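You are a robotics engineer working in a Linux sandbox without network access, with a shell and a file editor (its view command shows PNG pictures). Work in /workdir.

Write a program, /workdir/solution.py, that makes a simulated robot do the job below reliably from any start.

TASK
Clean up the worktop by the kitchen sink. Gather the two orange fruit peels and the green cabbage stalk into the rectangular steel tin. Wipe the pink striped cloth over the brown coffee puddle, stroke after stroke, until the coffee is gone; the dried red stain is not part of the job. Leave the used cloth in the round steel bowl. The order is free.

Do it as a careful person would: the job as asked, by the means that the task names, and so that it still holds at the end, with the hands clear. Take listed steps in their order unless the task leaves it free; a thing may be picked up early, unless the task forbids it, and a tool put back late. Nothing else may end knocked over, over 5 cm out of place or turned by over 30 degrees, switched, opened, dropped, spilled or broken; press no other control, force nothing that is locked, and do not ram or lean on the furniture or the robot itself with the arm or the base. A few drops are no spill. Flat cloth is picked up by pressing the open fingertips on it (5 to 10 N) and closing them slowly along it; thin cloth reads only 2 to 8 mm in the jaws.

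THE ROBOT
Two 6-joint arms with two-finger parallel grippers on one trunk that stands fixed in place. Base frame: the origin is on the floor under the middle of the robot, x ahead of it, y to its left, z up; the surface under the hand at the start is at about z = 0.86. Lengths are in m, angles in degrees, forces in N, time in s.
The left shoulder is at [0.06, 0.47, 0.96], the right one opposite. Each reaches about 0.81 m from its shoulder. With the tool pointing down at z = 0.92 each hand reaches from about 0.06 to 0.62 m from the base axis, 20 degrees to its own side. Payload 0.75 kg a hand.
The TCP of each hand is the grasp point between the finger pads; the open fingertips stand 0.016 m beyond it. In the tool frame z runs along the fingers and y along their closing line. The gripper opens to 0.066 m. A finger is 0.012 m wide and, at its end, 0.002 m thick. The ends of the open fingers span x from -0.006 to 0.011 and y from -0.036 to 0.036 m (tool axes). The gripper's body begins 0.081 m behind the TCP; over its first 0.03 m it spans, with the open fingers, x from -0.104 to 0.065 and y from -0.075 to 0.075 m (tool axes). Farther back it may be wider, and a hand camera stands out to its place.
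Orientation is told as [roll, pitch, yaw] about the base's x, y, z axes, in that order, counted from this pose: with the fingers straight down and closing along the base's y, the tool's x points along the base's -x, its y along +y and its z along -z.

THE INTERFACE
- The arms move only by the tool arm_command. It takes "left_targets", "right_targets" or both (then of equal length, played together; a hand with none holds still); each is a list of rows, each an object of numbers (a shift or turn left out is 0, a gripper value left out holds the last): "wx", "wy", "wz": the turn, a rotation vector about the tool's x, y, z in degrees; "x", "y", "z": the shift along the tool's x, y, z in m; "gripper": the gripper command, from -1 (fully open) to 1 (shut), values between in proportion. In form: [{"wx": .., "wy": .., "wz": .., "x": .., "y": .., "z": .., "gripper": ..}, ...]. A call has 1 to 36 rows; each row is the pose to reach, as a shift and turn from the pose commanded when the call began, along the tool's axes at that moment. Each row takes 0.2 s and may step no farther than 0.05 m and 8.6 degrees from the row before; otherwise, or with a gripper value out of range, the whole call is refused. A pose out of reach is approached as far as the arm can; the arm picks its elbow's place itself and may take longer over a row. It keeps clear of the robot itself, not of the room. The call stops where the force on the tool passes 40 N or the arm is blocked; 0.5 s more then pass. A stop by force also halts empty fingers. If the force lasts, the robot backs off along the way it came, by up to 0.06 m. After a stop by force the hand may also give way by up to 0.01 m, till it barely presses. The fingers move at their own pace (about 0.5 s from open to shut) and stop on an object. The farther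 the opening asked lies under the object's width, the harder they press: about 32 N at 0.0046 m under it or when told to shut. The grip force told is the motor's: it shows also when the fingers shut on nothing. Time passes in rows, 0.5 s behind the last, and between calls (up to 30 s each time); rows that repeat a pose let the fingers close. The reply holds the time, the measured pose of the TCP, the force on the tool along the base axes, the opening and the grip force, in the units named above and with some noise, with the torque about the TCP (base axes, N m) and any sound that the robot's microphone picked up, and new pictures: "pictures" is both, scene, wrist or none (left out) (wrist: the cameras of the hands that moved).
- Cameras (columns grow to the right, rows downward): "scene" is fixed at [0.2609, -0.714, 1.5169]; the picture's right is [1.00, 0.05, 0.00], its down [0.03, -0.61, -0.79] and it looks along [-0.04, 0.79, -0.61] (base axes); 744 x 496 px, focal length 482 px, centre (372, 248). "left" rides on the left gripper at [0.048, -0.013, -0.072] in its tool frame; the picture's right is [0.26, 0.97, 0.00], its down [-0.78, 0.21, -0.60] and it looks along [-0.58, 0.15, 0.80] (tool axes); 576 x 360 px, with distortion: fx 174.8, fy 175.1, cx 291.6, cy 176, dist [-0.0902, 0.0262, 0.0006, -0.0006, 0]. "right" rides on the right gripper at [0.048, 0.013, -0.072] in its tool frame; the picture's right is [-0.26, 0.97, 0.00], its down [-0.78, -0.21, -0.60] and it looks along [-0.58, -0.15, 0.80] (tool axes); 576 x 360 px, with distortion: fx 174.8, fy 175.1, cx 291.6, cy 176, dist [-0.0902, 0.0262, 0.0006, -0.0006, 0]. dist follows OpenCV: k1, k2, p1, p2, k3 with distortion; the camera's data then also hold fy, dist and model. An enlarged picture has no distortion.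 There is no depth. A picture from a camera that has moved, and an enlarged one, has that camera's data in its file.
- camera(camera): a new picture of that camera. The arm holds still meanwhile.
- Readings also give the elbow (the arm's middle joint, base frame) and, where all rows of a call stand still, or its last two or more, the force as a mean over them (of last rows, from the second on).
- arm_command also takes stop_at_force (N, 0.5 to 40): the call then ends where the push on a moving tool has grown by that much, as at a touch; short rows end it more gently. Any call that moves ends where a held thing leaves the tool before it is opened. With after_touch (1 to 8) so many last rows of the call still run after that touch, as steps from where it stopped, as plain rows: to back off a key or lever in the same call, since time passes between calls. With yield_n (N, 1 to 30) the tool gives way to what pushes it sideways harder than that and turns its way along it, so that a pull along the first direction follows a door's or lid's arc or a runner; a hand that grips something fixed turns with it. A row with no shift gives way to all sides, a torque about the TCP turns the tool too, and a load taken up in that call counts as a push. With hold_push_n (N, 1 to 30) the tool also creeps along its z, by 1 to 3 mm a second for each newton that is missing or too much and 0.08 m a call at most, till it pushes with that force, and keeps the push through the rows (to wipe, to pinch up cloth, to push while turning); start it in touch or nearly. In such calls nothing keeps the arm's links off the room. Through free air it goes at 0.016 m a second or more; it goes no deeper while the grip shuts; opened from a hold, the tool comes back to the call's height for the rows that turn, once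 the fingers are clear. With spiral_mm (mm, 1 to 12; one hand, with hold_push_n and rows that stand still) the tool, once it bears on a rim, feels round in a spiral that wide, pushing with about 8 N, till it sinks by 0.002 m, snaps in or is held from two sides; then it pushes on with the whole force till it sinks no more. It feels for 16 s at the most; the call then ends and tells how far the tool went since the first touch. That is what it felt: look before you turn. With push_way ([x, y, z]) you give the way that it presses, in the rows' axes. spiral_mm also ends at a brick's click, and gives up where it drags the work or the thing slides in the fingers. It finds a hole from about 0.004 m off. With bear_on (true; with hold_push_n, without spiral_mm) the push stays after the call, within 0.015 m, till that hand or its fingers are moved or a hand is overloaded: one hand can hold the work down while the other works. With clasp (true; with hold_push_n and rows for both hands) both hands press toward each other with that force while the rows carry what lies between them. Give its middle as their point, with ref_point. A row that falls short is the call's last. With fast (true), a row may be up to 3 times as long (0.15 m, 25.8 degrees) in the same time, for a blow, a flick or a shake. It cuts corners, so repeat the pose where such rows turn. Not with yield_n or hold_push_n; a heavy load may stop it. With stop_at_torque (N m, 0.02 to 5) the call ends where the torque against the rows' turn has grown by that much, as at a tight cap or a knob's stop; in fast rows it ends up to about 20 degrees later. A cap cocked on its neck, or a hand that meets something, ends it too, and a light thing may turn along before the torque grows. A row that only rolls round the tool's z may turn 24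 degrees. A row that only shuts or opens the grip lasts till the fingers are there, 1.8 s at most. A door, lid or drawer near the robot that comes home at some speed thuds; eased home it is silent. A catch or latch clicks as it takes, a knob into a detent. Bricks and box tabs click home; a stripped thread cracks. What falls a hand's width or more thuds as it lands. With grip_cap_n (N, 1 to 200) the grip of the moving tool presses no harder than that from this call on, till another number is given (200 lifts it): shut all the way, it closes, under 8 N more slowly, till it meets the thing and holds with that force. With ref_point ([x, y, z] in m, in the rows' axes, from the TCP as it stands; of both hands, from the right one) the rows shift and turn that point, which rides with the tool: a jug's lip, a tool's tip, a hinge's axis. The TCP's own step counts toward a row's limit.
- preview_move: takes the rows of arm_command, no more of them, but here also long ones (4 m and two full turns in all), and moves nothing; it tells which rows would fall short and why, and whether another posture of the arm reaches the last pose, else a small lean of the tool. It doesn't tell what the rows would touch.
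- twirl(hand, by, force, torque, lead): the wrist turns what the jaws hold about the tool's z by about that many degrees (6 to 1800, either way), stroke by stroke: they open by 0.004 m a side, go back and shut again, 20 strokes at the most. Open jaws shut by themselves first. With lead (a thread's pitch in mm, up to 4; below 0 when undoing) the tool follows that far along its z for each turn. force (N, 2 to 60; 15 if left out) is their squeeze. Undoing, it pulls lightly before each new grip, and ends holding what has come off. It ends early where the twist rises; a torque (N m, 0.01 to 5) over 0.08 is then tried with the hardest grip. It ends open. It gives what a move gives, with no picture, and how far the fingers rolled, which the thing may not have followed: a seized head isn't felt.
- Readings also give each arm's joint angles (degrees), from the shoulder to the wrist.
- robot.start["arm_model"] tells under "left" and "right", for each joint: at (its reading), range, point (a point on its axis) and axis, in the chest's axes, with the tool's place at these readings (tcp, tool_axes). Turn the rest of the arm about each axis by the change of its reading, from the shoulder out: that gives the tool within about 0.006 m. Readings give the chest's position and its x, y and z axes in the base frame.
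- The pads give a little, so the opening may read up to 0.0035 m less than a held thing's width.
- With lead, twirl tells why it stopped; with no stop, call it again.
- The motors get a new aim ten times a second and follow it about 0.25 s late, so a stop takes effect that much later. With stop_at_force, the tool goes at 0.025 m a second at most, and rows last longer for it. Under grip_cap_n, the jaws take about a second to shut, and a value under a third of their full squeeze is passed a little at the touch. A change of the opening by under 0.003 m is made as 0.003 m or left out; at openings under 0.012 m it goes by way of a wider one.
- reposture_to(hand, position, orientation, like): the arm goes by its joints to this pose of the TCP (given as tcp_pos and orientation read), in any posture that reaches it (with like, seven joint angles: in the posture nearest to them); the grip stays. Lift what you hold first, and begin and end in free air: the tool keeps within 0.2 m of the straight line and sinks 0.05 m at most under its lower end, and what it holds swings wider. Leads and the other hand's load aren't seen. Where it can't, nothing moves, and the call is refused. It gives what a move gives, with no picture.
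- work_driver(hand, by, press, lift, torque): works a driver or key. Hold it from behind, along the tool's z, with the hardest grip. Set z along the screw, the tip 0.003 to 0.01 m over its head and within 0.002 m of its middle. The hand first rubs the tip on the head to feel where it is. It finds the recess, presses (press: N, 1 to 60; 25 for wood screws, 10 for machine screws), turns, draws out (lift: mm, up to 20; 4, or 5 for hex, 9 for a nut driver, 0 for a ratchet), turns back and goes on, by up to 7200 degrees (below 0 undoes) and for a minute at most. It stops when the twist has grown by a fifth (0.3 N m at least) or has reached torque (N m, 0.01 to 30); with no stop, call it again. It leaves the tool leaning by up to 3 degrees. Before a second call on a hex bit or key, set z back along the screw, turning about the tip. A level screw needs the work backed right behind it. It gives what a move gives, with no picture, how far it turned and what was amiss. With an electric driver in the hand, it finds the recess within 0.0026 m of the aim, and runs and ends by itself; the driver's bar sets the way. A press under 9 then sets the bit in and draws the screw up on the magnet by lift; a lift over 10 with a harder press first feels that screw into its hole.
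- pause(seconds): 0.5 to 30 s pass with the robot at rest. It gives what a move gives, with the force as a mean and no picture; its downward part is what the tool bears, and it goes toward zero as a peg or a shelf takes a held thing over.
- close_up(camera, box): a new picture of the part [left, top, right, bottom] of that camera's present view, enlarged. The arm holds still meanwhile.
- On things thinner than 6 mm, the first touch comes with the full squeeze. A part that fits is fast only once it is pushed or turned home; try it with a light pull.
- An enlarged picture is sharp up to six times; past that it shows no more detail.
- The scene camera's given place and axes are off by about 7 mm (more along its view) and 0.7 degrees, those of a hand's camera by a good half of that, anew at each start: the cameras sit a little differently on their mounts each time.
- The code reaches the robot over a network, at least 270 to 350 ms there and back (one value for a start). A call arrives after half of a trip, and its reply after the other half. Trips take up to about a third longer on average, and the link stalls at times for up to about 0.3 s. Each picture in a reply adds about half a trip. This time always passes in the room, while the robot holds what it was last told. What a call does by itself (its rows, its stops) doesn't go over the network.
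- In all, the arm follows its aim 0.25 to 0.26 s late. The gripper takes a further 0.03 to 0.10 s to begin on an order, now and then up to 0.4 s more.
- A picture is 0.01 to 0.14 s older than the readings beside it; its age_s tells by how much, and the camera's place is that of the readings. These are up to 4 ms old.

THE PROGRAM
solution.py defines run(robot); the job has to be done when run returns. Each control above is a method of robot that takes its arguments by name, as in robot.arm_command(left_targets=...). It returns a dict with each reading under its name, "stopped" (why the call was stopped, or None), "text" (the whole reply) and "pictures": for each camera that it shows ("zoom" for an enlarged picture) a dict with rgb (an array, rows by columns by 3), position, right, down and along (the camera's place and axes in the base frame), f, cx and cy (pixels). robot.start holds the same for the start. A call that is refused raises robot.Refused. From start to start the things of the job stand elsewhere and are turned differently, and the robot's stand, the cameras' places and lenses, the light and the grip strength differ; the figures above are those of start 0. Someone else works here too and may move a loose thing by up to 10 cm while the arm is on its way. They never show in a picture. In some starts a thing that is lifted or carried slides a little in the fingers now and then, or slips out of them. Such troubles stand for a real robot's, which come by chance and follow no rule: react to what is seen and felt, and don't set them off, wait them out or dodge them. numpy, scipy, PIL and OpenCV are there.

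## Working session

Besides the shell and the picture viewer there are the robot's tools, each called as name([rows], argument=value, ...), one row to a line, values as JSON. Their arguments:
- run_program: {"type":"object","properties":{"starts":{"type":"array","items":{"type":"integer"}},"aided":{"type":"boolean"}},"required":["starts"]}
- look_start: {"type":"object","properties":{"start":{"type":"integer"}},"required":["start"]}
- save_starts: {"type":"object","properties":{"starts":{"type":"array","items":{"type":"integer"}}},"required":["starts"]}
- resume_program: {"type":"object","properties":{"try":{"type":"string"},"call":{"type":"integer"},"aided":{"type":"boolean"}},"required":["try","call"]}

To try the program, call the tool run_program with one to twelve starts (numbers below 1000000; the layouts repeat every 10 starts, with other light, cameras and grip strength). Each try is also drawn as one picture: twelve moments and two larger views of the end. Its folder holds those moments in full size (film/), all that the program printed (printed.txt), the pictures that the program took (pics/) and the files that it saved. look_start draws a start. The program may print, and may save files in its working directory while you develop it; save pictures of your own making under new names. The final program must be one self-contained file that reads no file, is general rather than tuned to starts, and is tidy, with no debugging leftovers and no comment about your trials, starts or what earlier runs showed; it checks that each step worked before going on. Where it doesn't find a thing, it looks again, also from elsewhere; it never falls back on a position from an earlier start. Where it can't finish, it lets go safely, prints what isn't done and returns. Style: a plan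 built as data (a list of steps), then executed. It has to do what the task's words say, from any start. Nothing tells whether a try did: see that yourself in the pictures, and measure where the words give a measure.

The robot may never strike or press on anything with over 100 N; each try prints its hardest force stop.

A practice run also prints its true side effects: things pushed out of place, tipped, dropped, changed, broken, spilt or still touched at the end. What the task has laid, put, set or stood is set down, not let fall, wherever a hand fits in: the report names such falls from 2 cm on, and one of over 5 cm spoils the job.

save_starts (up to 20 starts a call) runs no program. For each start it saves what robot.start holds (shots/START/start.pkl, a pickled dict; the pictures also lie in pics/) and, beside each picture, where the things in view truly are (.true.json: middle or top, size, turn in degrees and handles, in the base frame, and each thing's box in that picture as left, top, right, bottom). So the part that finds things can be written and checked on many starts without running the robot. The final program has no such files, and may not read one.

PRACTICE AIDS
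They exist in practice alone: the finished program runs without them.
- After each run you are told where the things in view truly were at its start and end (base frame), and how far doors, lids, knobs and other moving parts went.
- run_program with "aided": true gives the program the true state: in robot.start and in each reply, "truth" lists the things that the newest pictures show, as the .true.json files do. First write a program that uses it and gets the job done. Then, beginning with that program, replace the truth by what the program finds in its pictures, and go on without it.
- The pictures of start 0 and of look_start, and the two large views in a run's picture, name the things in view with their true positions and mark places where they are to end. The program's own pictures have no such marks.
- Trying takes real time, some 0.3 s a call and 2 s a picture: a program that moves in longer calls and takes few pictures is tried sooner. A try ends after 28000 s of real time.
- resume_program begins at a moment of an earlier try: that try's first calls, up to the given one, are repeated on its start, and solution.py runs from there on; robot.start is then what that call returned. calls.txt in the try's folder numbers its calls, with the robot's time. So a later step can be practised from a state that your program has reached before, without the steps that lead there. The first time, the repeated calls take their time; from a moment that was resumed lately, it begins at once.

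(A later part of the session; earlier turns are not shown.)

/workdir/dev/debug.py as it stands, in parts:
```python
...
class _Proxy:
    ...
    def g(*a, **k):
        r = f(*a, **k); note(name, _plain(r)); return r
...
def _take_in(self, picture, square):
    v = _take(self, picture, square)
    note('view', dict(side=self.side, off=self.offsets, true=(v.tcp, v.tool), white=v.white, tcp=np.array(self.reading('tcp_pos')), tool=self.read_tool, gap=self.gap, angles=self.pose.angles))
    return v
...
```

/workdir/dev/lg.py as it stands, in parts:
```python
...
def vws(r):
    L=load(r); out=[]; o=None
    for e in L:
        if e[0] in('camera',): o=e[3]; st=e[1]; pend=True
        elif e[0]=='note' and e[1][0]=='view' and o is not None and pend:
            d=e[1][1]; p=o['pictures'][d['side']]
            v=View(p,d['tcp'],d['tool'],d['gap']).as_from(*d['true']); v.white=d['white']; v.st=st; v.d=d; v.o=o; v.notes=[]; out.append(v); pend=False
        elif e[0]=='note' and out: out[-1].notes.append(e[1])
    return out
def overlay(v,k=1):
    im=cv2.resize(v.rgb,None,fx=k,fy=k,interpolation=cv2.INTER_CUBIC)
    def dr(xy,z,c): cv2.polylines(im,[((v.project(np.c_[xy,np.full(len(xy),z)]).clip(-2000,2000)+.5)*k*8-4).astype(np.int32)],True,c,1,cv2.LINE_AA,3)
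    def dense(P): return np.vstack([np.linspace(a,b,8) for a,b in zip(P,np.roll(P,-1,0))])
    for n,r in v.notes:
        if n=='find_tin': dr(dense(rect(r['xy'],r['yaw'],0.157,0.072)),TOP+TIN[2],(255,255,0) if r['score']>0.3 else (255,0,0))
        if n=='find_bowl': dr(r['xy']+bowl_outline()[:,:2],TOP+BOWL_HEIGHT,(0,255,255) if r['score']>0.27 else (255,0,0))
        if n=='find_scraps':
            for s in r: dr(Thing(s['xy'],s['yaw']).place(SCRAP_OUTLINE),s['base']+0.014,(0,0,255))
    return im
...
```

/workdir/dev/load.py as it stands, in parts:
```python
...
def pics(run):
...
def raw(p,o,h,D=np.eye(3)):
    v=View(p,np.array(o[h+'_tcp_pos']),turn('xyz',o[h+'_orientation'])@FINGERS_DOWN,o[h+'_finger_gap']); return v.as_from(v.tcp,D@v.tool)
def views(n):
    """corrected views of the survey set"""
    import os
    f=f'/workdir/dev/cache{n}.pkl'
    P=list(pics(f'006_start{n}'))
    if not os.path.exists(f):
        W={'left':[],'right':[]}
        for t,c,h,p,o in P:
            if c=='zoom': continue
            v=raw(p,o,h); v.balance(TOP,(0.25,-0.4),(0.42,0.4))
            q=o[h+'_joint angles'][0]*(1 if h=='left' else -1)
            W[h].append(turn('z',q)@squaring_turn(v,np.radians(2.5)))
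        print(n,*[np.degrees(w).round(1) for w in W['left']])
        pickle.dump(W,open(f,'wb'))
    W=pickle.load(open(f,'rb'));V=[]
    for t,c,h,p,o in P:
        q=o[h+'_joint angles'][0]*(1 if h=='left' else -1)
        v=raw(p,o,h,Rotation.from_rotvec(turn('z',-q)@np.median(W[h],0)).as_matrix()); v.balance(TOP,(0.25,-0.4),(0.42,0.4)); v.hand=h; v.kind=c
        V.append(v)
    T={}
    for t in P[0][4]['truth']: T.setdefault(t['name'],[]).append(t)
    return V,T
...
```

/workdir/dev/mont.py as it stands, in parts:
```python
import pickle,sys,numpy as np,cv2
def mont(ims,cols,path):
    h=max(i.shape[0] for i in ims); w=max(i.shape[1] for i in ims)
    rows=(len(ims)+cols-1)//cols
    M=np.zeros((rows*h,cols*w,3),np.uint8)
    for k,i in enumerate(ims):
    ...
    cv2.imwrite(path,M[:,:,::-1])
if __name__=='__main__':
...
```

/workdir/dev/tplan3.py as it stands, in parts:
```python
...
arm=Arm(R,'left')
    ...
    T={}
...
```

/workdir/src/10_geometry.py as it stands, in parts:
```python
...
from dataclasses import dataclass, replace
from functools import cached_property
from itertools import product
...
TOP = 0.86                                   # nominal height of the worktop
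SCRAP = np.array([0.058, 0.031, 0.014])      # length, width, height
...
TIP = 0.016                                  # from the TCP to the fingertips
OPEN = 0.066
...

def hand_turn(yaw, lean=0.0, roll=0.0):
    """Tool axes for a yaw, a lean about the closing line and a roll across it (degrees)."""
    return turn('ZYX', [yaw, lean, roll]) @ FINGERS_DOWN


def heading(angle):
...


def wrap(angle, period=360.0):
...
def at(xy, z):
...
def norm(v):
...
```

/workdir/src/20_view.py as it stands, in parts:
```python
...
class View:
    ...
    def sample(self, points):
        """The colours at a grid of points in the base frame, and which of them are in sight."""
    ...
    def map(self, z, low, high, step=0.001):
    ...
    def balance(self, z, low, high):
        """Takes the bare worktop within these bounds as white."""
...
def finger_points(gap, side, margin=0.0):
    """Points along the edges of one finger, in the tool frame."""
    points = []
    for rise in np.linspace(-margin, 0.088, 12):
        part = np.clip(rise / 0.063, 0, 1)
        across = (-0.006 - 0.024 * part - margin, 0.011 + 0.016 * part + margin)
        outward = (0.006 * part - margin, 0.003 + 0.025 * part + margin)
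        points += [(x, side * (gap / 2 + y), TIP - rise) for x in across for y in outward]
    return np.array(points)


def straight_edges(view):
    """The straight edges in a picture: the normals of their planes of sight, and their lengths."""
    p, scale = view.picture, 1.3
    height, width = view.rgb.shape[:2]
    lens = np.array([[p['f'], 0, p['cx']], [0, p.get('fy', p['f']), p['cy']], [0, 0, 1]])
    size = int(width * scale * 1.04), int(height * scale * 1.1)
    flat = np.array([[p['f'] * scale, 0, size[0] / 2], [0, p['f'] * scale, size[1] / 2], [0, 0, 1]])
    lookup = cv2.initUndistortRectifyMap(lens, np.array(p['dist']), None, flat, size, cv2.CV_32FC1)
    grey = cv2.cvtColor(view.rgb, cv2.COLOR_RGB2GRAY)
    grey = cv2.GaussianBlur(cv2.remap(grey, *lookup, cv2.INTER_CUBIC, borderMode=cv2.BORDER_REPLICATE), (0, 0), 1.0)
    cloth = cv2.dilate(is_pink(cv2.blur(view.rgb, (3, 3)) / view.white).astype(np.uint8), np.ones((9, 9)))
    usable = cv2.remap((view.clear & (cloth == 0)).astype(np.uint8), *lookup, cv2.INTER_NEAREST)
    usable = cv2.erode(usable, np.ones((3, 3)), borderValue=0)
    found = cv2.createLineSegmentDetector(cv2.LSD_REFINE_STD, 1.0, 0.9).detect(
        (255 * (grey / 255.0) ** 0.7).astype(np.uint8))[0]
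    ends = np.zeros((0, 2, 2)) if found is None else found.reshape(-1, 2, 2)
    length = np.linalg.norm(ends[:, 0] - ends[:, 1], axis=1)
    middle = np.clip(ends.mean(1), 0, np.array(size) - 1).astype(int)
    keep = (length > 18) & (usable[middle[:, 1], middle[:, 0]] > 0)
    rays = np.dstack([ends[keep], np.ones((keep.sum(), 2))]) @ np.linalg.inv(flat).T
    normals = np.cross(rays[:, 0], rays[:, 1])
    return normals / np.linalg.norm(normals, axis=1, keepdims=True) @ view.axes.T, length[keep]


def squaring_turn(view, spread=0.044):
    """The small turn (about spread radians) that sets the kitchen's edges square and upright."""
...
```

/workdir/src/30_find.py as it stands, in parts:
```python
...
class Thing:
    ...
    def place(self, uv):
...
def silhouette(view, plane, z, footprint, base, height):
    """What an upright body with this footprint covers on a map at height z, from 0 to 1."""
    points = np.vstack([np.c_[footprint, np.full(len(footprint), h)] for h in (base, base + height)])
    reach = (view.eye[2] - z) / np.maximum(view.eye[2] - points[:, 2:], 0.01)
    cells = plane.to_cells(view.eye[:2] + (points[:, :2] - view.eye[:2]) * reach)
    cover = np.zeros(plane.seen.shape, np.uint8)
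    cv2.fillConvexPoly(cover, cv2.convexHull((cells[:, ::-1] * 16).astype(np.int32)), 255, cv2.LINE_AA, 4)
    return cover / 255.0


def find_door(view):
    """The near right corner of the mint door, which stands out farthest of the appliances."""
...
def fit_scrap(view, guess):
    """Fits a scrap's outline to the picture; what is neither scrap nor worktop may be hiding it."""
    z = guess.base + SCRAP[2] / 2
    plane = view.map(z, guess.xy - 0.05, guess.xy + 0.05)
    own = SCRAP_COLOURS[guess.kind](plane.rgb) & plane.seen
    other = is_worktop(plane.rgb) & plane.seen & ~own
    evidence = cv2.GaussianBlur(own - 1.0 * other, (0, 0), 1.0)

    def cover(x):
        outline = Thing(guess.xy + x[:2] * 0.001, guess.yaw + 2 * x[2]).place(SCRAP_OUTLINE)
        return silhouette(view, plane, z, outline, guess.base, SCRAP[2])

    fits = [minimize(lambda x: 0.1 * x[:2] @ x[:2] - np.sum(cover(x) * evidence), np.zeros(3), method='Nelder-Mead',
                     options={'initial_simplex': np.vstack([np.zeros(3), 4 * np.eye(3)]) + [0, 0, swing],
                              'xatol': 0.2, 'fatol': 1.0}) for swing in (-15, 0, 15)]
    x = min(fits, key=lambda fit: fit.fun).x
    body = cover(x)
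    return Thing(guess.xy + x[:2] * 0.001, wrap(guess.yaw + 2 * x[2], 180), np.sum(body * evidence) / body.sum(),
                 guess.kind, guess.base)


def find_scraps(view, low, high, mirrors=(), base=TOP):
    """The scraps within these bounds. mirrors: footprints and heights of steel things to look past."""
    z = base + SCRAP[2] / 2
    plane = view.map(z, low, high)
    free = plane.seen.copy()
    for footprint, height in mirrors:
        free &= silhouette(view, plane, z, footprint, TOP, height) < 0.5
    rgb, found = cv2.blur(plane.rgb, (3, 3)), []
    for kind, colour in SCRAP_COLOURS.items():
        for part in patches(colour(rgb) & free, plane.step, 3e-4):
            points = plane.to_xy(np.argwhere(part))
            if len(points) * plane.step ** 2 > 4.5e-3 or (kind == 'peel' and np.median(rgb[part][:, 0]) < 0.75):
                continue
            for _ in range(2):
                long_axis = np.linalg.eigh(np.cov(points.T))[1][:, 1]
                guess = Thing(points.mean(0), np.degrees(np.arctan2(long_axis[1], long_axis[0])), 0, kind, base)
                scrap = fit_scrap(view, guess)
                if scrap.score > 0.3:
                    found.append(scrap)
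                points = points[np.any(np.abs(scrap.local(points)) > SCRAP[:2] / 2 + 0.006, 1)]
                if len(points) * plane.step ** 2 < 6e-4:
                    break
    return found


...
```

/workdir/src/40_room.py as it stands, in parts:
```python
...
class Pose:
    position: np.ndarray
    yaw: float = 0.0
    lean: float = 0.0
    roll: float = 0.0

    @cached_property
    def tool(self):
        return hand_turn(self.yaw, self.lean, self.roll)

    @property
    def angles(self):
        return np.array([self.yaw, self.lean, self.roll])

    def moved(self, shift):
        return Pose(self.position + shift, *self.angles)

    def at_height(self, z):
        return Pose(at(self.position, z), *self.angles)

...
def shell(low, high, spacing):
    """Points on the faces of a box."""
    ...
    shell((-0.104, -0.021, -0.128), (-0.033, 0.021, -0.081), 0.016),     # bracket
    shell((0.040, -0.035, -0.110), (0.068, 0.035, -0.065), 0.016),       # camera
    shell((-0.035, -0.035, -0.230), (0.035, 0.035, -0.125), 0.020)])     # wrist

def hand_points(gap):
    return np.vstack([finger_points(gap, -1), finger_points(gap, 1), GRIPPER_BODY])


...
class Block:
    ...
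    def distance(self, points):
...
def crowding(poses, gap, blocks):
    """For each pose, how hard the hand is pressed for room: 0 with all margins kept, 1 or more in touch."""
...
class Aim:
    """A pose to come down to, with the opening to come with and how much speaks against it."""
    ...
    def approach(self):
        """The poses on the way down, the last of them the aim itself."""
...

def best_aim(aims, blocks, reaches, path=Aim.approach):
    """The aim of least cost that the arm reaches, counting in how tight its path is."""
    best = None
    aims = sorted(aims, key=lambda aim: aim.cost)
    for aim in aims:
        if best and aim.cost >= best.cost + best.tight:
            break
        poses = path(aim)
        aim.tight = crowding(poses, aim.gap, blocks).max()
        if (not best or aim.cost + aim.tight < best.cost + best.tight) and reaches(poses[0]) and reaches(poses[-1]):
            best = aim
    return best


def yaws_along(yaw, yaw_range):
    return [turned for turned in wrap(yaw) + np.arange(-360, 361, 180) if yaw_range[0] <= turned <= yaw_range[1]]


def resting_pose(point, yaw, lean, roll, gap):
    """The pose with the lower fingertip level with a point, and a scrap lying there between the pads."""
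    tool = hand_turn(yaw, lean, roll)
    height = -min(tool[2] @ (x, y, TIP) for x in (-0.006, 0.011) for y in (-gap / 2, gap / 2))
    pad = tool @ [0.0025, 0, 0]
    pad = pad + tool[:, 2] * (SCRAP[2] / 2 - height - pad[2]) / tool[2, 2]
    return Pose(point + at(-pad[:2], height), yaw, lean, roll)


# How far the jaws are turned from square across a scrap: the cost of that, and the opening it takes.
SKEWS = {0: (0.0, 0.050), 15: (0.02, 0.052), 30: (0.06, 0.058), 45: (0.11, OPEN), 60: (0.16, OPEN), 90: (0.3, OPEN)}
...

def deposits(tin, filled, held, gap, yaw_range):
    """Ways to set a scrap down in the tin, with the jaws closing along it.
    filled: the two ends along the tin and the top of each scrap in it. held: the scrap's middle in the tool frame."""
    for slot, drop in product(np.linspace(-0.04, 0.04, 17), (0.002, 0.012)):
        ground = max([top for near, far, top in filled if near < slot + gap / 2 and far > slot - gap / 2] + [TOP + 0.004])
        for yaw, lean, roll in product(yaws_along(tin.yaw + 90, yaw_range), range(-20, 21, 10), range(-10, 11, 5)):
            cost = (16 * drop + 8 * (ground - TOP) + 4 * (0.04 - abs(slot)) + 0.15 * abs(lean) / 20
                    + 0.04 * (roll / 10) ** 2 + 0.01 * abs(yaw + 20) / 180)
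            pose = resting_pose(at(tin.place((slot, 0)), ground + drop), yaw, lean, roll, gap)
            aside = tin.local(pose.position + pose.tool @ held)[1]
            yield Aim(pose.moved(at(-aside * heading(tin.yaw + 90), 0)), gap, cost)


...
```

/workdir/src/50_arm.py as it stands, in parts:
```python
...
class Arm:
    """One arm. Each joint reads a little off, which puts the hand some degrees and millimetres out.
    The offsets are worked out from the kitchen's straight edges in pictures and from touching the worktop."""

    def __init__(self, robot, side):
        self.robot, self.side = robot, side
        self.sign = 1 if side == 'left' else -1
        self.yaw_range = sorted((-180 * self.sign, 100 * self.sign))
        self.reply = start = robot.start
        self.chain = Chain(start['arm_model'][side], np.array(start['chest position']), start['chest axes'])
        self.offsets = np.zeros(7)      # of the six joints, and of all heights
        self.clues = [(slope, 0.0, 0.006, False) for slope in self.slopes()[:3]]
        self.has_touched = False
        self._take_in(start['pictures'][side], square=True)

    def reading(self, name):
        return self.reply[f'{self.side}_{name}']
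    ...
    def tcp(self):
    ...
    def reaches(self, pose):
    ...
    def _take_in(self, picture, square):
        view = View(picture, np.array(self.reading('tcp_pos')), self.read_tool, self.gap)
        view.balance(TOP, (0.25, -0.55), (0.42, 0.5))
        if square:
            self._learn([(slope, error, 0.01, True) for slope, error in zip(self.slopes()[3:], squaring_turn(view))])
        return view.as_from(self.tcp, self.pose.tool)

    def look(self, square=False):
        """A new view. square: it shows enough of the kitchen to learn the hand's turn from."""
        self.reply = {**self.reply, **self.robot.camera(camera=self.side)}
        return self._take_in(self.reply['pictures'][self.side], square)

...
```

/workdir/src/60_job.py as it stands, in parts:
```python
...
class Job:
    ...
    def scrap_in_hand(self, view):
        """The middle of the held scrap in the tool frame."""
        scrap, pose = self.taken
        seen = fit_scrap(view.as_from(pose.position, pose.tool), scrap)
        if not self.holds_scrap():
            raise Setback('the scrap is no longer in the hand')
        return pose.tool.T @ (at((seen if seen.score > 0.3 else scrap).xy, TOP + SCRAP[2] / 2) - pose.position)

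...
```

View /workdir/dev/z.png

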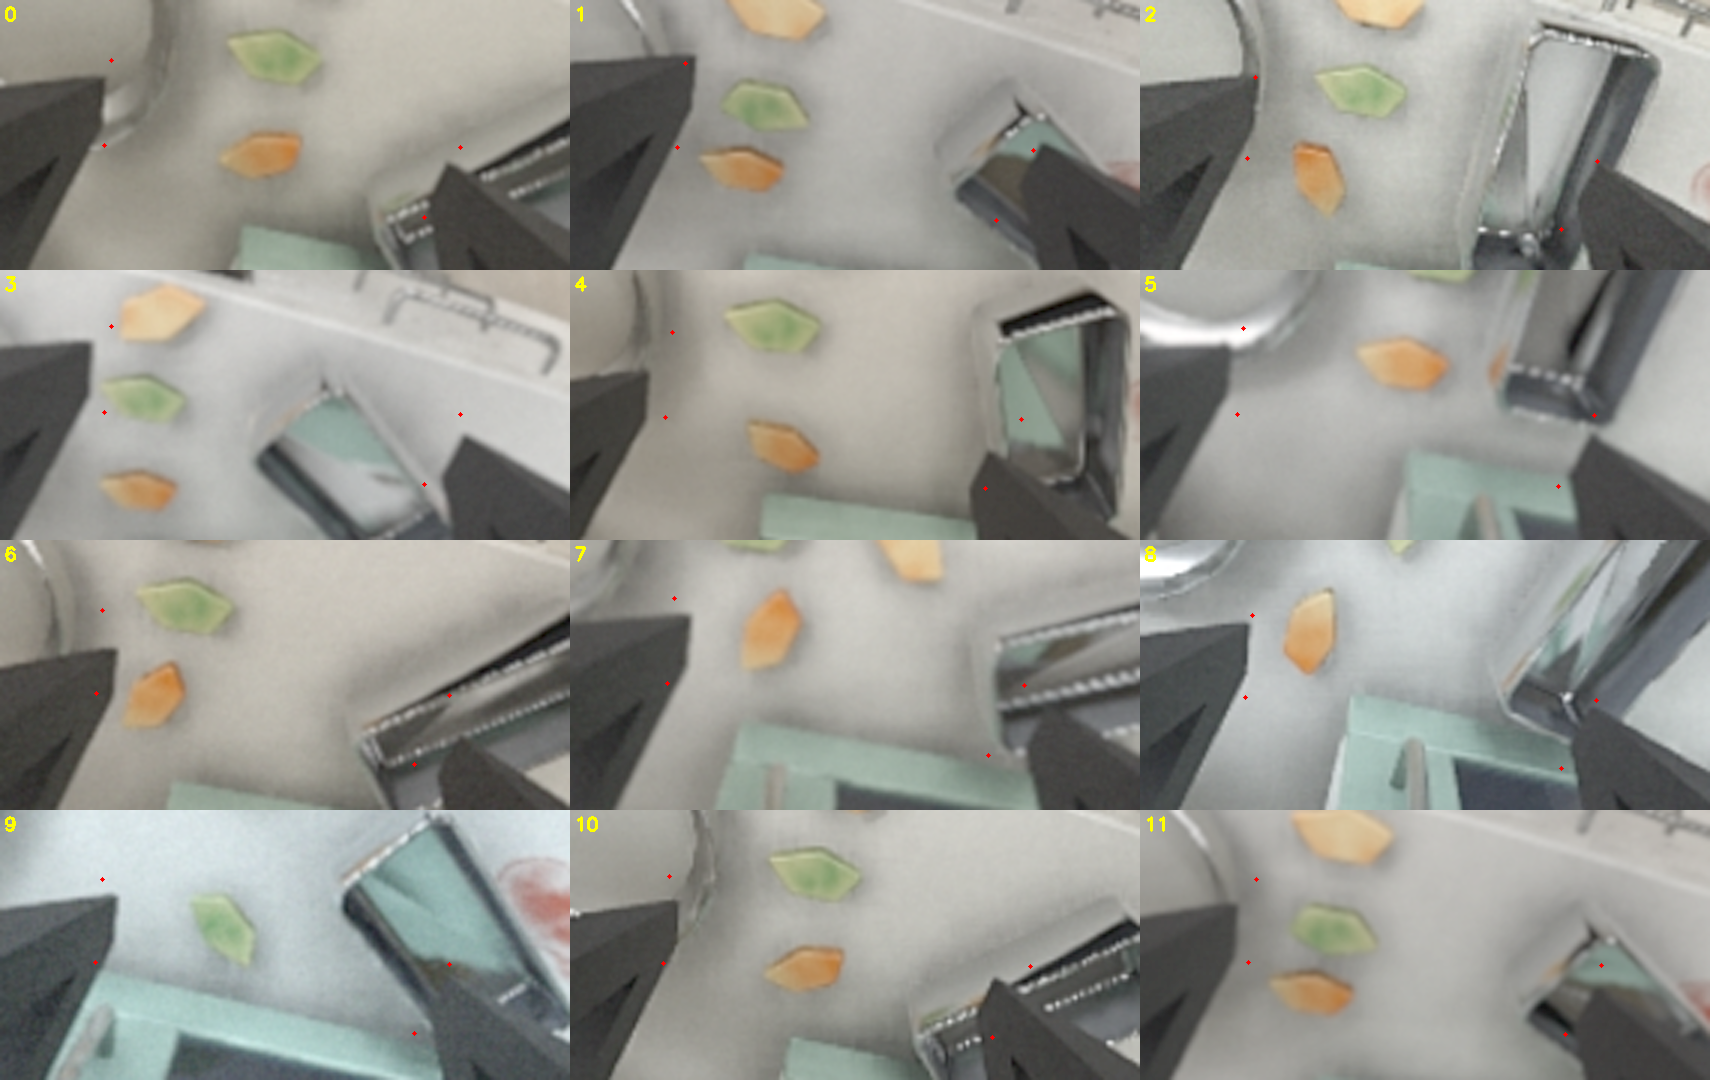

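```bash
cd /workdir && cat > dev/ttips2.py <<'E'
import sys; sys.path.insert(0,'/workdir/dev')
from load import *
GX,GY=np.meshgrid(np.arange(-0.02,0.03,0.0004),np.arange(-0.055,0.055,0.0004),indexing='ij')
def plane(v):
    return v.sample(v.tcp+np.dstack([GX,GY,np.full_like(GX,TIP)])@v.tool.T)[0].max(2)
def tips(br):
    dark=cv2.morphologyEx((br<0.55).astype(np.uint8),cv2.MORPH_OPEN,np.ones((3,3)))>0
    out=[]
    for s in(-1,1):
        sc=np.where(dark&(GY*s>0.015),GX-GY*s,-1); i=np.unravel_index(sc.argmax(),sc.shape); out.append((GX[i],GY[i]))
    return np.array(out)
ims=[];A={'left':[],'right':[]}
for n in range(20,30):
  for hand in('left','right'):
    br=0; res=[]
    for t,c,h,p,o in pics(f'006_start{n}'):
        if c!=hand: continue
        v=raw(p,o,h); v.balance(TOP,(0.25,-0.4),(0.42,0.4)); br=np.maximum(br,plane(v)); res.append(tips(br))
    T=res[-1]; A[hand].append(np.r_[T.mean(0),T[1]-T[0]])
    print(n,hand,(A[hand][-1]*1000).round(1),[round(float(np.abs(r-T).max()*1000),1) for r in res])
    im=np.repeat((br*170).clip(0,255).astype(np.uint8)[...,None],3,2).copy()
    for x,y in T: cv2.circle(im,(int((y+0.055)/0.0004),int((x+0.02)/0.0004)),2,(255,0,0),-1)
    ims.append(im)
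for h in A: print(h,(np.mean(A[h],0)*1000).round(1),(np.std(A[h],0)*1000).round(1))
mont(ims,4,'/workdir/dev/z.png')
E
python dev/ttips2.py
```

```text
20 left [13.6 -1.   0.8 64.8] [14.0, 14.0, 0.0, 0.0]
20 right [ 9.8 -3.   0.4 67.2] [19.2, 0.0, 0.0, 0.0]
21 left [ 7.4 -0.  -0.4 69.2] [13.2, 13.2, 9.6, 0.0]
21 right [ 4.   0.2  0.8 69.6] [16.0, 0.0, 0.0, 0.0]
22 left [ 4.4  0.2  0.  62.4] [24.4, 24.4, 0.4, 0.0]
22 right [ 9.2 -0.6  0.8 69.6] [16.8, 0.4, 0.4, 0.0]
23 left [ 8.8  2.6 -0.8 64.8] [20.4, 20.4, 0.4, 0.0]
23 right [ 8.  -0.   0.  65.2] [12.4, 0.0, 0.0, 0.0]
24 left [ 7.  -5.8 -2.8 58.4] [24.0, 24.0, 0.0, 0.0]
24 right [ 4.4  2.4  0.8 64.4] [24.8, 0.4, 0.0, 0.0]
25 left [ 5.6 -5.6  3.2 55.6] [25.6, 22.4, 0.0, 0.0]
25 right [ 6.8 -3.8  0.  64. ] [16.4, 0.0, 0.0, 0.0]
26 left [ 6.2  1.  -1.2 72.8] [23.6, 23.6, 0.8, 0.0]
26 right [ 7.8  2.   0.4 66. ] [17.6, 0.0, 0.0, 0.0]
27 left [ -4.2  -4.2 -20.4  52.8] [44.0, 36.4, 0.0, 0.0]
27 right [11.  -1.2  0.4 62. ] [18.4, 0.0, 0.0, 0.0]
28 left [13.4 -7.2 -6.  54.8] [19.2, 19.2, 0.0, 0.0]
28 right [-3.   1.6  1.2 70. ] [33.2, 0.0, 0.0, 0.0]
29 left [ 6.6 -0.4 -0.4 66. ] [20.0, 6.4, 0.0, 0.0]
29 right [10.2  1.6  0.4 65.2] [18.8, 16.4, 0.0, 0.0]
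left [ 6.9 -2.  -2.8 62.2] [4.7 3.2 6.3 6.2]
right [ 6.8 -0.1  0.5 66.3] [4.  2.  0.4 2.6]
```

View /workdir/dev/z.png

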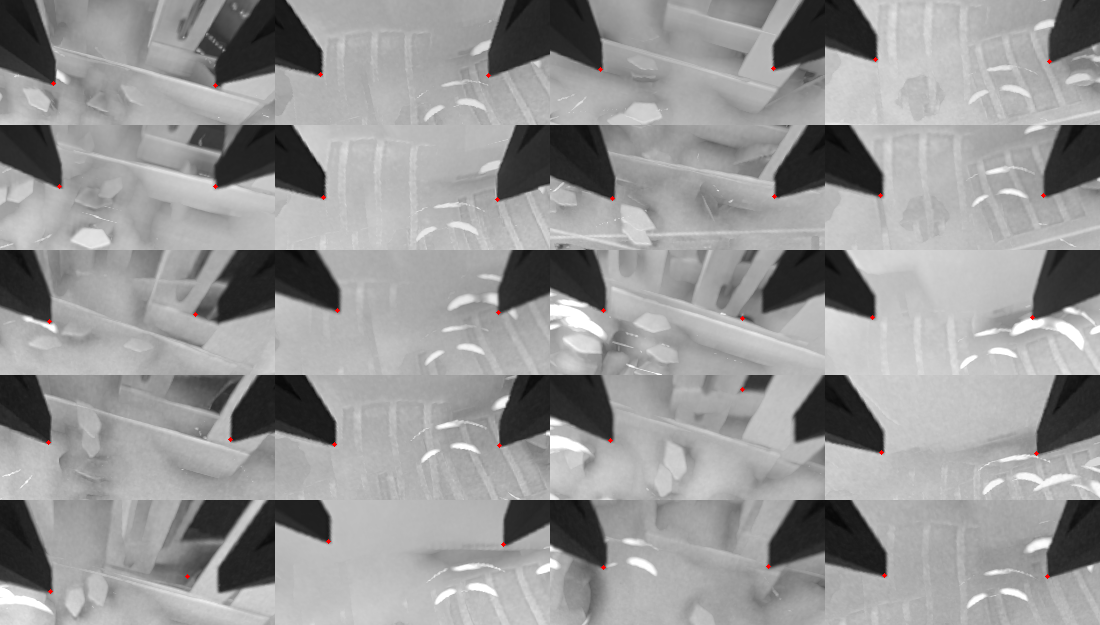

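```bash
cd /workdir && python - <<'E'
p='src/20_view.py'; s=open(p).read()
s=s.replace('''def straight_edges(view):''','''TIP_STEP = 0.0004
TIP_GRID = np.moveaxis(np.mgrid[-0.02:0.03:TIP_STEP, -0.06:0.06:TIP_STEP, TIP:1][..., 0], 0, -1)


def fingertip_map(view):
    """The picture's brightness, laid onto the plane of the fingertips."""
    return view.sample(view.tcp + TIP_GRID @ view.tool.T)[0].max(2)


def camera_shift(view, brightness):
    """How far the camera sits off its given place, in the tool frame, judged by the corners
    of the open fingertips in a fingertip map. None if they don't stand out."""
    reach = 22
    x, y = np.mgrid[-reach:reach + 1, -reach:reach + 1]
    inward = np.minimum(-y, (0.42 * y - x) / 1.08)
    wedge = (np.tanh(inward) * (np.abs(inward) < 7)).astype(np.float32)
    wedge /= np.where(wedge > 0, wedge[wedge > 0].sum(), -wedge[wedge < 0].sum())
    dark = np.clip((0.7 - brightness) / 0.3, 0, 1).astype(np.float32)
    corners = []
    for side in (-1, 1):
        match = cv2.filter2D(dark, -1, wedge[:, ::-side]) * (TIP_GRID[..., 1] * side > 0.018)
        corners.append(TIP_GRID[np.unravel_index(match.argmax(), match.shape)])
        if match.max() < 0.6:
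            return None
    across, eye = corners[1] - corners[0], view.tool.T @ (view.eye - view.tcp)
    shift = (0.007, 0, TIP) - (np.mean(corners, 0) - eye) * OPEN / across[1] - eye
    return shift if abs(across[0]) < 0.0025 and norm(shift) < 0.018 else None


def straight_edges(view):''')
open(p,'w').write(s)

p='src/50_arm.py'; s=open(p).read()
s=s.replace('''        self.has_touched = False
''','''        self.has_touched = False
        self.backdrop = 0.0             # the brightest of the fingertip maps, in which only the fingers stay dark
        self.mount = np.zeros(3)        # how far the camera sits off its given place
''')
s=s.replace('''squaring_turn(view))])
''','''squaring_turn(view))])
        if square and self.gap > OPEN - 0.001:
            self.backdrop = np.maximum(self.backdrop, fingertip_map(view))
            shift = camera_shift(view, self.backdrop)
            self.mount = self.mount if shift is None else shift
        view.eye = view.eye + view.tool @ self.mount
''')
s=s.replace('''The offsets are worked out from the kitchen's straight edges in pictures and from touching the worktop."""''','''The offsets are worked out from the kitchen's straight edges in pictures and from touching the worktop,
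    and the camera's true place from the fingertips that it sees."""''')
open(p,'w').write(s)
E
sed -i 's/gap=self.gap, angles=self.pose.angles))/gap=self.gap, angles=self.pose.angles, mount=self.mount))/' dev/debug.py
sed -i "s/v=View(p,d\['tcp'\],d\['tool'\],d\['gap'\]).as_from(\*d\['true'\]);/v=View(p,d['tcp'],d['tool'],d['gap']).as_from(*d['true']); v.eye=v.eye+v.tool@d.get('mount',np.zeros(3));/" dev/lg.py
cat > dev/ttips2.py <<'E'
import sys; sys.path.insert(0,'/workdir/dev')
from load import *
A=[]
for n in range(20,30):
  out=[]
  for hand in('left','right'):
    br=0; res=[]
    for t,c,h,p,o in pics(f'006_start{n}'):
        if c!=hand: continue
        v=raw(p,o,h); v.balance(TOP,(0.25,-0.4),(0.42,0.4)); br=np.maximum(br,fingertip_map(v)); res.append(camera_shift(v,br))
    out+=[hand[0]]+['-' if r is None else '(%.1f %.1f %.1f)'%tuple(r*1000) for r in res]
    if res[-1] is not None: A.append(res[-1])
  print(n,*out)
print(np.mean(A,0)*1000,np.std(A,0)*1000)
E
python dev/ttips2.py
python - <<'E'
import sys; sys.path.insert(0,'/workdir/dev'); from lg import *
for r in('011_start3','011_start4','009_start4'):
    br=0
    for v in vws(r):
        if v.d['side']=='left' and ('look_from' in v.st or 'appliances' in v.st) and v.d['gap']>0.065:
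            br=np.maximum(br,fingertip_map(v)); s=camera_shift(v,br); print(None if s is None else (s*1000).round(1),end=' ')
    print()
E
```

```text
20 l - (-6.9 0.5 -3.4) (-7.4 0.8 -2.8) (-6.5 0.8 -2.8) r (-4.6 3.1 0.5) (-4.3 2.8 1.1) (-4.3 2.8 1.1) (-4.3 2.8 1.1)
21 l (0.5 2.0 -9.5) (-2.7 -0.0 1.1) (-2.8 0.8 2.6) (-3.1 0.5 3.7) r (0.1 -0.6 3.6) (0.3 -0.5 3.6) (0.3 -0.6 3.6) (0.3 -0.6 3.6)
22 l - - (4.6 -1.3 -7.0) (4.6 -1.3 -7.0) r (-5.2 0.5 3.1) (-5.2 0.3 3.6) (-5.0 0.3 3.6) (-5.2 -0.0 4.1)
23 l (-2.2 -3.3 -2.8) (-2.2 -3.3 -2.8) (-2.0 -3.3 -2.8) (-1.6 -3.3 -2.8) r (-1.8 0.4 -2.8) (-1.2 0.1 -2.2) (-1.2 0.1 -2.2) (-1.2 0.1 -2.2)
24 l - (-3.4 1.4 0.0) (-3.4 1.4 0.0) (-2.8 1.7 0.5) r (3.2 -2.2 -3.3) (3.4 -2.2 -3.3) (3.4 -2.2 -3.3) (3.4 -2.2 -3.3)
25 l (3.6 0.9 -5.1) (4.2 0.9 -5.1) (4.2 0.9 -5.1) (4.2 0.9 -5.1) r (0.8 4.3 -3.9) (0.5 4.0 -3.3) (0.6 4.0 -3.3) (0.5 4.0 -3.3)
26 l - (-4.4 -0.1 6.5) (-4.3 0.0 7.5) (-3.9 0.0 7.5) r (-2.1 -1.7 -1.1) (-1.6 -1.9 -0.5) (-1.6 -1.9 -0.5) (-1.6 -1.9 -0.5)
27 l - - (-4.1 -4.8 8.3) (-4.1 -4.7 8.3) r (-2.4 2.1 -6.9) (-2.6 2.2 -6.3) (-2.4 2.2 -6.3) (-2.4 2.2 -6.3)
28 l - - (-11.2 1.1 1.1) (-11.0 1.1 1.1) r (6.6 -2.2 4.6) (6.8 -2.2 4.6) (6.8 -2.2 4.6) (6.8 -2.2 4.6)
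29 l (0.8 0.2 -5.1) (0.2 -0.1 -2.2) (-0.0 0.2 -1.7) (-0.1 0.1 -1.1) r (-3.7 -1.1 -2.2) (-3.5 -1.1 -2.2) (-3.5 -1.4 -1.6) (-3.5 -1.4 -1.6)
[-1.57189533 -0.17221199 -0.08589364] [4.06833876 2.05287367 4.19939336]
None [-4.1  0.8  5.5] [-4.   0.8  5.5] [-4.4  0.5  6.4] [-4.4  0.5  6.5] [-4.4  0.4  6.9] [-4.4  0.4  6.9] [-4.4  1.3  8.3] [-4.2  1.2  8.3] [-4.2  1.2  8.3] [-4.2  1.2  8.3] [-4.2  1.2  8.3] [-4.3  1.1  8.3] [-4.2  1.2  8.3] [-4.2  1.1  8.3] 
[2.7 3.6 0.5] [4.7 4.  2.2] [4.7 4.  2.1] [4.7 4.  2.1] [4.7 4.  2.1] [4.7 4.  2.1] [4.7 4.  2.1] [4.4 3.8 2.6] [4.4 3.9 2.6] [4.4 3.8 2.6] 
[2.7 3.6 0.5] [3.5 3.9 1.1] [3.2 3.7 1.6] [3.2 3.8 1.6] [3.2 3.8 1.6] [3.2 3.8 1.6] [3.2 3.7 1.6] [3.1 3.6 2.1] [3.1 3.6 2.1] [3.1 3.6 2.1] 
```

```bash
cd /workdir && python - <<'E'
p='src/20_view.py'; s=open(p).read()
s=s.replace("(0.007, 0, TIP)","(0.008, 0, TIP)")
s=s.replace("across = (-0.006 - 0.024 * part - margin, 0.011 + 0.016 * part + margin)","across = (-0.006 - 0.024 * part - margin, 0.010 + 0.017 * part + margin)")
open(p,'w').write(s)

p='src/50_arm.py'; s=open(p).read()
s=s.replace('''        self.mount = np.zeros(3)        # how far the camera sits off its given place
''','''        self.shifts = []                # findings of how far the camera sits off its given place
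''')
s=s.replace('''        if square and self.gap > OPEN - 0.001:
            self.backdrop = np.maximum(self.backdrop, fingertip_map(view))
            shift = camera_shift(view, self.backdrop)
            self.mount = self.mount if shift is None else shift
        view.eye = view.eye + view.tool @ self.mount
''','''        if square and self.gap > OPEN - 0.001 and len(self.shifts) < 5:
            self.backdrop = np.maximum(self.backdrop, fingertip_map(view))
            shift = camera_shift(view, self.backdrop)
            self.shifts += [] if shift is None else [shift]
        if self.shifts:
            view.eye = view.eye + view.tool @ np.median(self.shifts, 0)
''')
open(p,'w').write(s)

p='src/40_room.py'; s=open(p).read()
s=s.replace("shell((0.040, -0.035, -0.110), (0.068, 0.035, -0.065), 0.016),       # camera","shell((0.040, -0.027, -0.110), (0.068, 0.027, -0.068), 0.016),       # camera")
s=s.replace("for x in (-0.006, 0.011) for y in","for x in (-0.006, 0.010) for y in")
s=s.replace('''    pad = tool @ [0.0025, 0, 0]
''','''    pad = tool @ [0.002 - 0.004 * np.sign(lean) * (lean / 40) ** 2, 0, 0]
''')
i=s.index('# How far the jaws are turned'); j=s.index('def deposits')
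s=s[:i]+'''# How far the jaws are turned from square across a scrap: the cost of that, and the width that it shows them.
SKEWS = {0: (0.0, 0.031), 15: (0.02, 0.033), 30: (0.1, 0.039), 45: (0.25, 0.047), 60: (0.5, 0.053), 90: (0.5, 0.058)}


def grasps(scrap, yaw_range):
    """Ways to take a scrap. Best is upright, squarely across it and by its middle. In a tight place the
    hand may lean, take it askew, or stand off to one side so that one finger draws it to the other."""
    for (skew, (penalty, width)), way in product(SKEWS.items(), (-1, 1)):
        spare = (OPEN - width) / 2 - 0.007
        places = [(0.0, 0.0)] + [(along, aside) for along in ((0.0, -0.008, 0.008) if skew < 30 else (0.0,))
                                 for aside in ((0.0, -spare, spare) if spare > 0.002 else (0.0,)) if along or aside]
        for yaw, lean, roll in product(yaws_along(scrap.yaw + way * skew, yaw_range) if skew % 90 or way > 0 else [],
                                       (-45, -40, -30, -20, -10, 0, 10, 20, 30), range(-10, 11, 5)):
            for along, aside in places:
                gap = min(width + 0.019 + 2 * abs(aside), OPEN)
                cost = (penalty + 0.06 * (lean / 40) ** 2 + 0.1 * (roll / 10) ** 2 * (1 + (lean / 40) ** 2)
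                        + 6 * abs(along) + 4 * abs(aside) + 0.01 * abs(yaw + 20) / 180)
                spot = Thing(scrap.xy, yaw).place((along, aside))
                yield cost, partial(resting_pose, at(spot, TOP), yaw, lean, roll, gap), gap


'''+s[j:]
open(p,'w').write(s)
E
sed -n '/^@dataclass\nclass Aim/,$p' src/40_room.py | head -0; grep -n "base" src/30_find.py src/40_room.py src/60_job.py | cut -c1-150
```

```text
src/30_find.py:42:    base: float = TOP       # the height of what it rests on
src/30_find.py:62:def silhouette(view, plane, z, footprint, base, height):
src/30_find.py:64:    points = np.vstack([np.c_[footprint, np.full(len(footprint), h)] for h in (base, base + height)])
src/30_find.py:96:    z = guess.base + SCRAP[2] / 2
src/30_find.py:104:        return silhouette(view, plane, z, outline, guess.base, SCRAP[2])
src/30_find.py:112:                 guess.kind, guess.base)
src/30_find.py:115:def find_scraps(view, low, high, mirrors=(), base=TOP):
src/30_find.py:117:    z = base + SCRAP[2] / 2
src/30_find.py:130:                guess = Thing(points.mean(0), np.degrees(np.arctan2(long_axis[1], long_axis[0])), 0, kind, base)
src/40_room.py:95:    return Block(scrap, SCRAP[:2] / 2 - 0.014, (TOP - 0.1, scrap.base + SCRAP[2]), 0.006, 0.012)
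```

```bash
cd /workdir && python - <<'E'
p='src/30_find.py'; s=open(p).read()
s=s.replace("    base: float = TOP       # the height of what it rests on\n","")
s=s.replace("footprint, base, height):","footprint, height):").replace("for h in (base, base + height)])","for h in (TOP, TOP + height)])")
s=s.replace("z = guess.base + SCRAP[2] / 2","z = TOP + SCRAP[2] / 2").replace("outline, guess.base, SCRAP[2])","outline, SCRAP[2])")
s=s.replace("""    return Thing(guess.xy + x[:2] * 0.001, wrap(guess.yaw + 2 * x[2], 180), np.sum(body * evidence) / body.sum(),
                 guess.kind, guess.base)""","""    return Thing(guess.xy + x[:2] * 0.001, wrap(guess.yaw + 2 * x[2], 180), np.sum(body * evidence) / body.sum(), guess.kind)""")
s=s.replace("mirrors=(), base=TOP):","mirrors=()):").replace("z = base + SCRAP[2] / 2","z = TOP + SCRAP[2] / 2").replace("footprint, TOP, height)","footprint, height)").replace("0, kind, base)","0, kind)")
s=s.replace("An upright body","An upright body").replace("What an upright body with this footprint covers","What an upright body on the worktop covers")
open(p,'w').write(s)

p='src/10_geometry.py'; s=open(p).read()
s=s.replace("from functools import cached_property","from functools import cached_property, lru_cache")
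s=s.replace("def hand_turn(yaw, lean=0.0, roll=0.0):","@lru_cache(maxsize=4096)\ndef hand_turn(yaw, lean, roll):")
open(p,'w').write(s)

p='src/40_room.py'; s=open(p).read()
s=s.replace("scrap.base + SCRAP[2]","TOP + SCRAP[2]")
s=s.replace('''    @cached_property
    def tool(self):''','''    @property
    def tool(self):''')
s=s.replace("def hand_points(gap):","@lru_cache(maxsize=64)\ndef hand_points(gap):")
i=s.index('def best_aim'); j=s.index('def yaws_along')
s=s[:i]+'''def best_aim(aims, blocks, reaches, path=Aim.approach):
    """The aim of least cost that the arm reaches, counting in how tight its path is; None if all are too tight."""
    best, bound = None, 3.0
    for aim in sorted(aims, key=lambda aim: aim.cost):
        if aim.cost >= bound:
            break
        if aim.cost + crowding([aim.pose], aim.gap, blocks)[0] < bound:
            poses = path(aim)
            aim.tight = crowding(poses, aim.gap, blocks).max()
            if aim.cost + aim.tight < bound and reaches(poses[0]) and reaches(poses[-1]):
                best, bound = aim, aim.cost + aim.tight
    return best


'''+s[j:]
i=s.index('def grasps'); j=s.index('def deposits')
s=s[:i]+'''def grasps(scrap, yaw_range):
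    """Ways to take a scrap. Best is upright, squarely across it and by its middle. In a tight place the
    hand may lean, take it askew, or stand off to one side so that one finger draws it to the other."""
    for skew in (0, 15, -15, 30, -30, 45, -45, 60, -60, 90):
        penalty, width = SKEWS[abs(skew)]
        spare = (OPEN - width) / 2 - 0.007
        alongs = (0.0, -0.008, 0.008) if abs(skew) < 30 else (0.0,)
        asides = (0.0, -spare, spare) if spare > 0.002 else (0.0,)
        for yaw, lean, roll, aside in product(yaws_along(scrap.yaw + skew, yaw_range),
                                              (-45, -40, -30, -20, -10, 0, 10, 20, 30), range(-10, 11, 5), asides):
            gap = min(width + 0.019 + 2 * abs(aside), OPEN)
            pose = resting_pose(at(scrap.xy + aside * heading(yaw + 90), TOP), yaw, lean, roll, gap)
            cost = (penalty + 0.06 * (lean / 40) ** 2 + 0.1 * (roll / 10) ** 2 * (1 + (lean / 40) ** 2)
                    + 4 * abs(aside) + 0.01 * abs(yaw + 20) / 180)
            for along in alongs:
                yield Aim(pose.moved(at(along * heading(yaw), 0)), gap, cost + 6 * abs(along))


'''+s[j:]
s=s.replace('''        return Pose(self.position + shift, *self.angles)''','''        return Pose(self.position + shift, self.yaw, self.lean, self.roll)''')
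s=s.replace('''        return Pose(at(self.position, z), *self.angles)''','''        return Pose(at(self.position, z), self.yaw, self.lean, self.roll)''')
open(p,'w').write(s)
E
sed -i 's/from functools import cached_property, lru_cache/from functools import lru_cache/' src/10_geometry.py
sed -i "s/s\['base'\]+0.014/TOP+0.014/" dev/lg.py
sed -i 's/mount=self.mount/mount=np.median(self.shifts,0) if self.shifts else np.zeros(3)/' dev/debug.py
cat >> dev/tplan3.py <<'E'
    H=hand_points(g.gap); P=np.vstack([H@p.tool.T+p.position for p in g.approach()])
    t0=time.time(); g=best_aim(grasps(S[-1],arm.yaw_range),B,arm.reaches)
    print('      ',f'c{g.cost:.2f} gap {g.gap:.3f} {time.time()-t0:.1f}s',*[n+f'{int(1000*d.min())}'+f"@{d.argmin()//len(H)}{(H[d.argmin()%len(H)]*1000).astype(int)}" for n,d in zip(('door','handle','dryer','lid','gap','tin','bowl'),(b.distance(P) for b in B)) if d.min()<0.018])
E
python dev/tplan3.py
```

```text
0 [0.459 0.115] (-185,-10)74 (-125,-11)-90 (-56,-1)-63 tin (-85,153)-44 bowl (-119,-145)0 | skew 45.0 [-18. -40.   5.] t0.05
       c0.37 gap 0.066 1.4s handle17@3[-89  21 -81] bowl17@3[ 27 -61 -48]
1 [0.509 0.065] (-180,-16)-90 (-118,-8)88 (-70,-16)-90 tin (-115,191)65 bowl (-119,-145)0 | skew -15.0 [ 75. -10. -10.] t0.00
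       c0.17 gap 0.066 1.3s
2 [0.459 0.115] (-180,-16)-90 (-125,-11)-90 (-57,-24)30 tin (-118,107)4 bowl (-119,-145)0 | skew 60.0 [ 90. -20. -10.] t0.36
       c0.65 gap 0.066 3.0s handle15@3[-89 -21 -81] bowl6@3[ 25  58 -40]
3 [0.509 0.065] (-183,-9)-58 (-125,-11)-90 (-51,-3)-85 tin (-111,146)57 bowl (-88,-151)0 | skew -15.0 [ 80. -10. -10.] t0.49
       c0.22 gap 0.066 2.7s door10@3[-30 -61 -48] handle12@3[-61 -21 -81]
4 [0.459 0.115] (-189,3)77 (-125,-11)-90 (-39,7)66 tin (-108,172)29 bowl (-122,-153)0 | skew -90.0 [-24. -45.  10.] t0.27
       c0.80 gap 0.066 2.6s handle10@3[-89  21 -81]
5 [0.409 0.115] (-180,-16)-90 (-125,-11)-90 (-57,-16)-90 tin (-139,70)-1 bowl (-119,-145)0 | skew 0.0 [ 90. -20. -10.] t0.00
       c0.19 gap 0.066 1.1s bowl14@3[ 25  38 -40]
6 [0.459 0.065] (-180,-16)-90 (-125,-11)-90 (-58,-22)-31 tin (-111,181)-49 bowl (-100,-151)0 | skew 15.0 [-16. -45.   0.] t0.00
       c0.10 gap 0.052 0.3s bowl15@3[ 18 -75 -70]
7 [0.409 0.065] (-133,78)44 (-125,-11)-90 (-61,9)-21 tin (-101,213)-63 bowl (-119,-145)0 | skew 0.0 [-21. -30.   5.] t0.06
       c0.11 gap 0.066 0.7s handle17@3[-30  61 -48]
8 [0.409 0.065] (-180,-16)-90 (-119,1)16 (-33,-32)-7 tin (-105,132)-13 bowl (-119,-145)0 | skew -15.0 [-22. -45.   0.] t0.72
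       c0.14 gap 0.052 2.0s handle5@3[-30  54 -64] bowl8@3[ 27 -54 -48]
9 [0.459 0.165] (-180,-16)-90 (-157,78)-37 (-47,78)48 tin (-84,212)55 bowl (-119,-145)0 | skew -30.0 [ 18. -45.   0.] t0.18
       c0.20 gap 0.066 2.4s handle13@3[-75 -21 -81] tin11@3[  5  75 -70]
```

```bash
cd /workdir && python - <<'E'
import sys; sys.path.insert(0,'/workdir/dev'); from lg import *
def rel(v,T,corner):
    c=find_door(v)
    S=find_scraps(v,corner+(-0.22,-0.1),corner+(0.0,0.15)); d=[]
    for s in S:
        e=[s.xy-np.array(t['centre'][:2]) for t in T if t['name'] in('fruit peel','cabbage stalk') and t['centre'][2]<0.869]
        e=[x for x in e if norm(x)<0.02]
        if e: d.append((s.xy[0],e[0]))
    d.sort(key=lambda a:a[0])
    return ('-' if c is None else f3(c-corner))+('/'+f3(d[-1][1]) if d else '')
for r in('011_start3','011_start4'):
    br=0; sh=[]; out=[]
    for v in vws(r):
        if v.d['side']=='left' and ('look_from' in v.st or 'appliances' in v.st) and v.d['gap']>0.065:
            br=np.maximum(br,fingertip_map(v)); s=camera_shift(v,br); sh+=[] if s is None else [s]
            if sh: v.eye=v.eye+v.tool@np.median(sh[:5],0)
            corner=np.array([t for t in v.o['truth'] if 'door' in t['name']][0]['pivot'][:2])-[0,0.33]
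            out.append(f"y{(v.tcp[1]-corner[1]):.2f} "+rel(v,v.o['truth'],corner))
    print(r,*out,sep=' | ')
for n in range(20,30):
    V,T=views(n); V=[v for v in V if v.kind=='left']; br=0
    for v in V: br=np.maximum(br,fingertip_map(v))
    s=camera_shift(V[0],br); corner=np.array(T['steriliser door'][0]['pivot'][:2])-[0,0.33]
    for v in V: v.eye=v.eye+v.tool@s
    print(n,*[rel(v,sum(T.values(),[]),corner) for v in V[1:3]])
E
```

```text
011_start3 | y0.03 (4,-5)/(0,-4) | y-0.06 (-2,-3)/(-4,-1) | y0.09 (4,-3)/(-1,-2) | y0.21 -/(1,2) | y-0.05 (-2,-3)/(-3,-2) | y-0.01 (0,-3)/(-3,-2) | y0.02 (0,-3)/(-3,-2) | y0.02 (2,-3)/(-2,-1) | y0.02 (2,-1)/(-1,-1) | y0.01 (2,-3)/(-2,-1) | y0.01 (2,-3)/(-3,-2) | y0.02 (4,-3) | y0.14 (4,-3) | y-0.05 (-2,-1) | y0.27 -
011_start4 | y-0.02 (4,5)/(2,6) | y-0.12 -/(0,6) | y0.10 (0,5)/(-4,6) | y0.03 (2,5)/(-3,6) | y0.02 (-2,5)/(-5,6) | y0.02 (0,5)/(-4,6) | y0.02 (0,5) | y0.15 - | y-0.12 - | y0.29 -
20 (8,5)/(2,5) -/(-1,6)
21 (0,-1)/(-2,-1) -/(-2,2)
22 (4,-9)/(-2,-12) -/(2,-9)
23 (8,-9)/(3,-7) -/(6,-2)
24 (6,5)/(2,6) -/(-4,9)
25 (4,-3)/(0,-3) -/(0,-2)
26 (8,-5)/(1,-4) -/(4,-6)
27 (4,1)/(0,2) -/(-2,6)
28 (4,1)/(0,0) -/(-2,-3)
29 (8,-1)/(4,-1) (10,1)/(5,2)
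```

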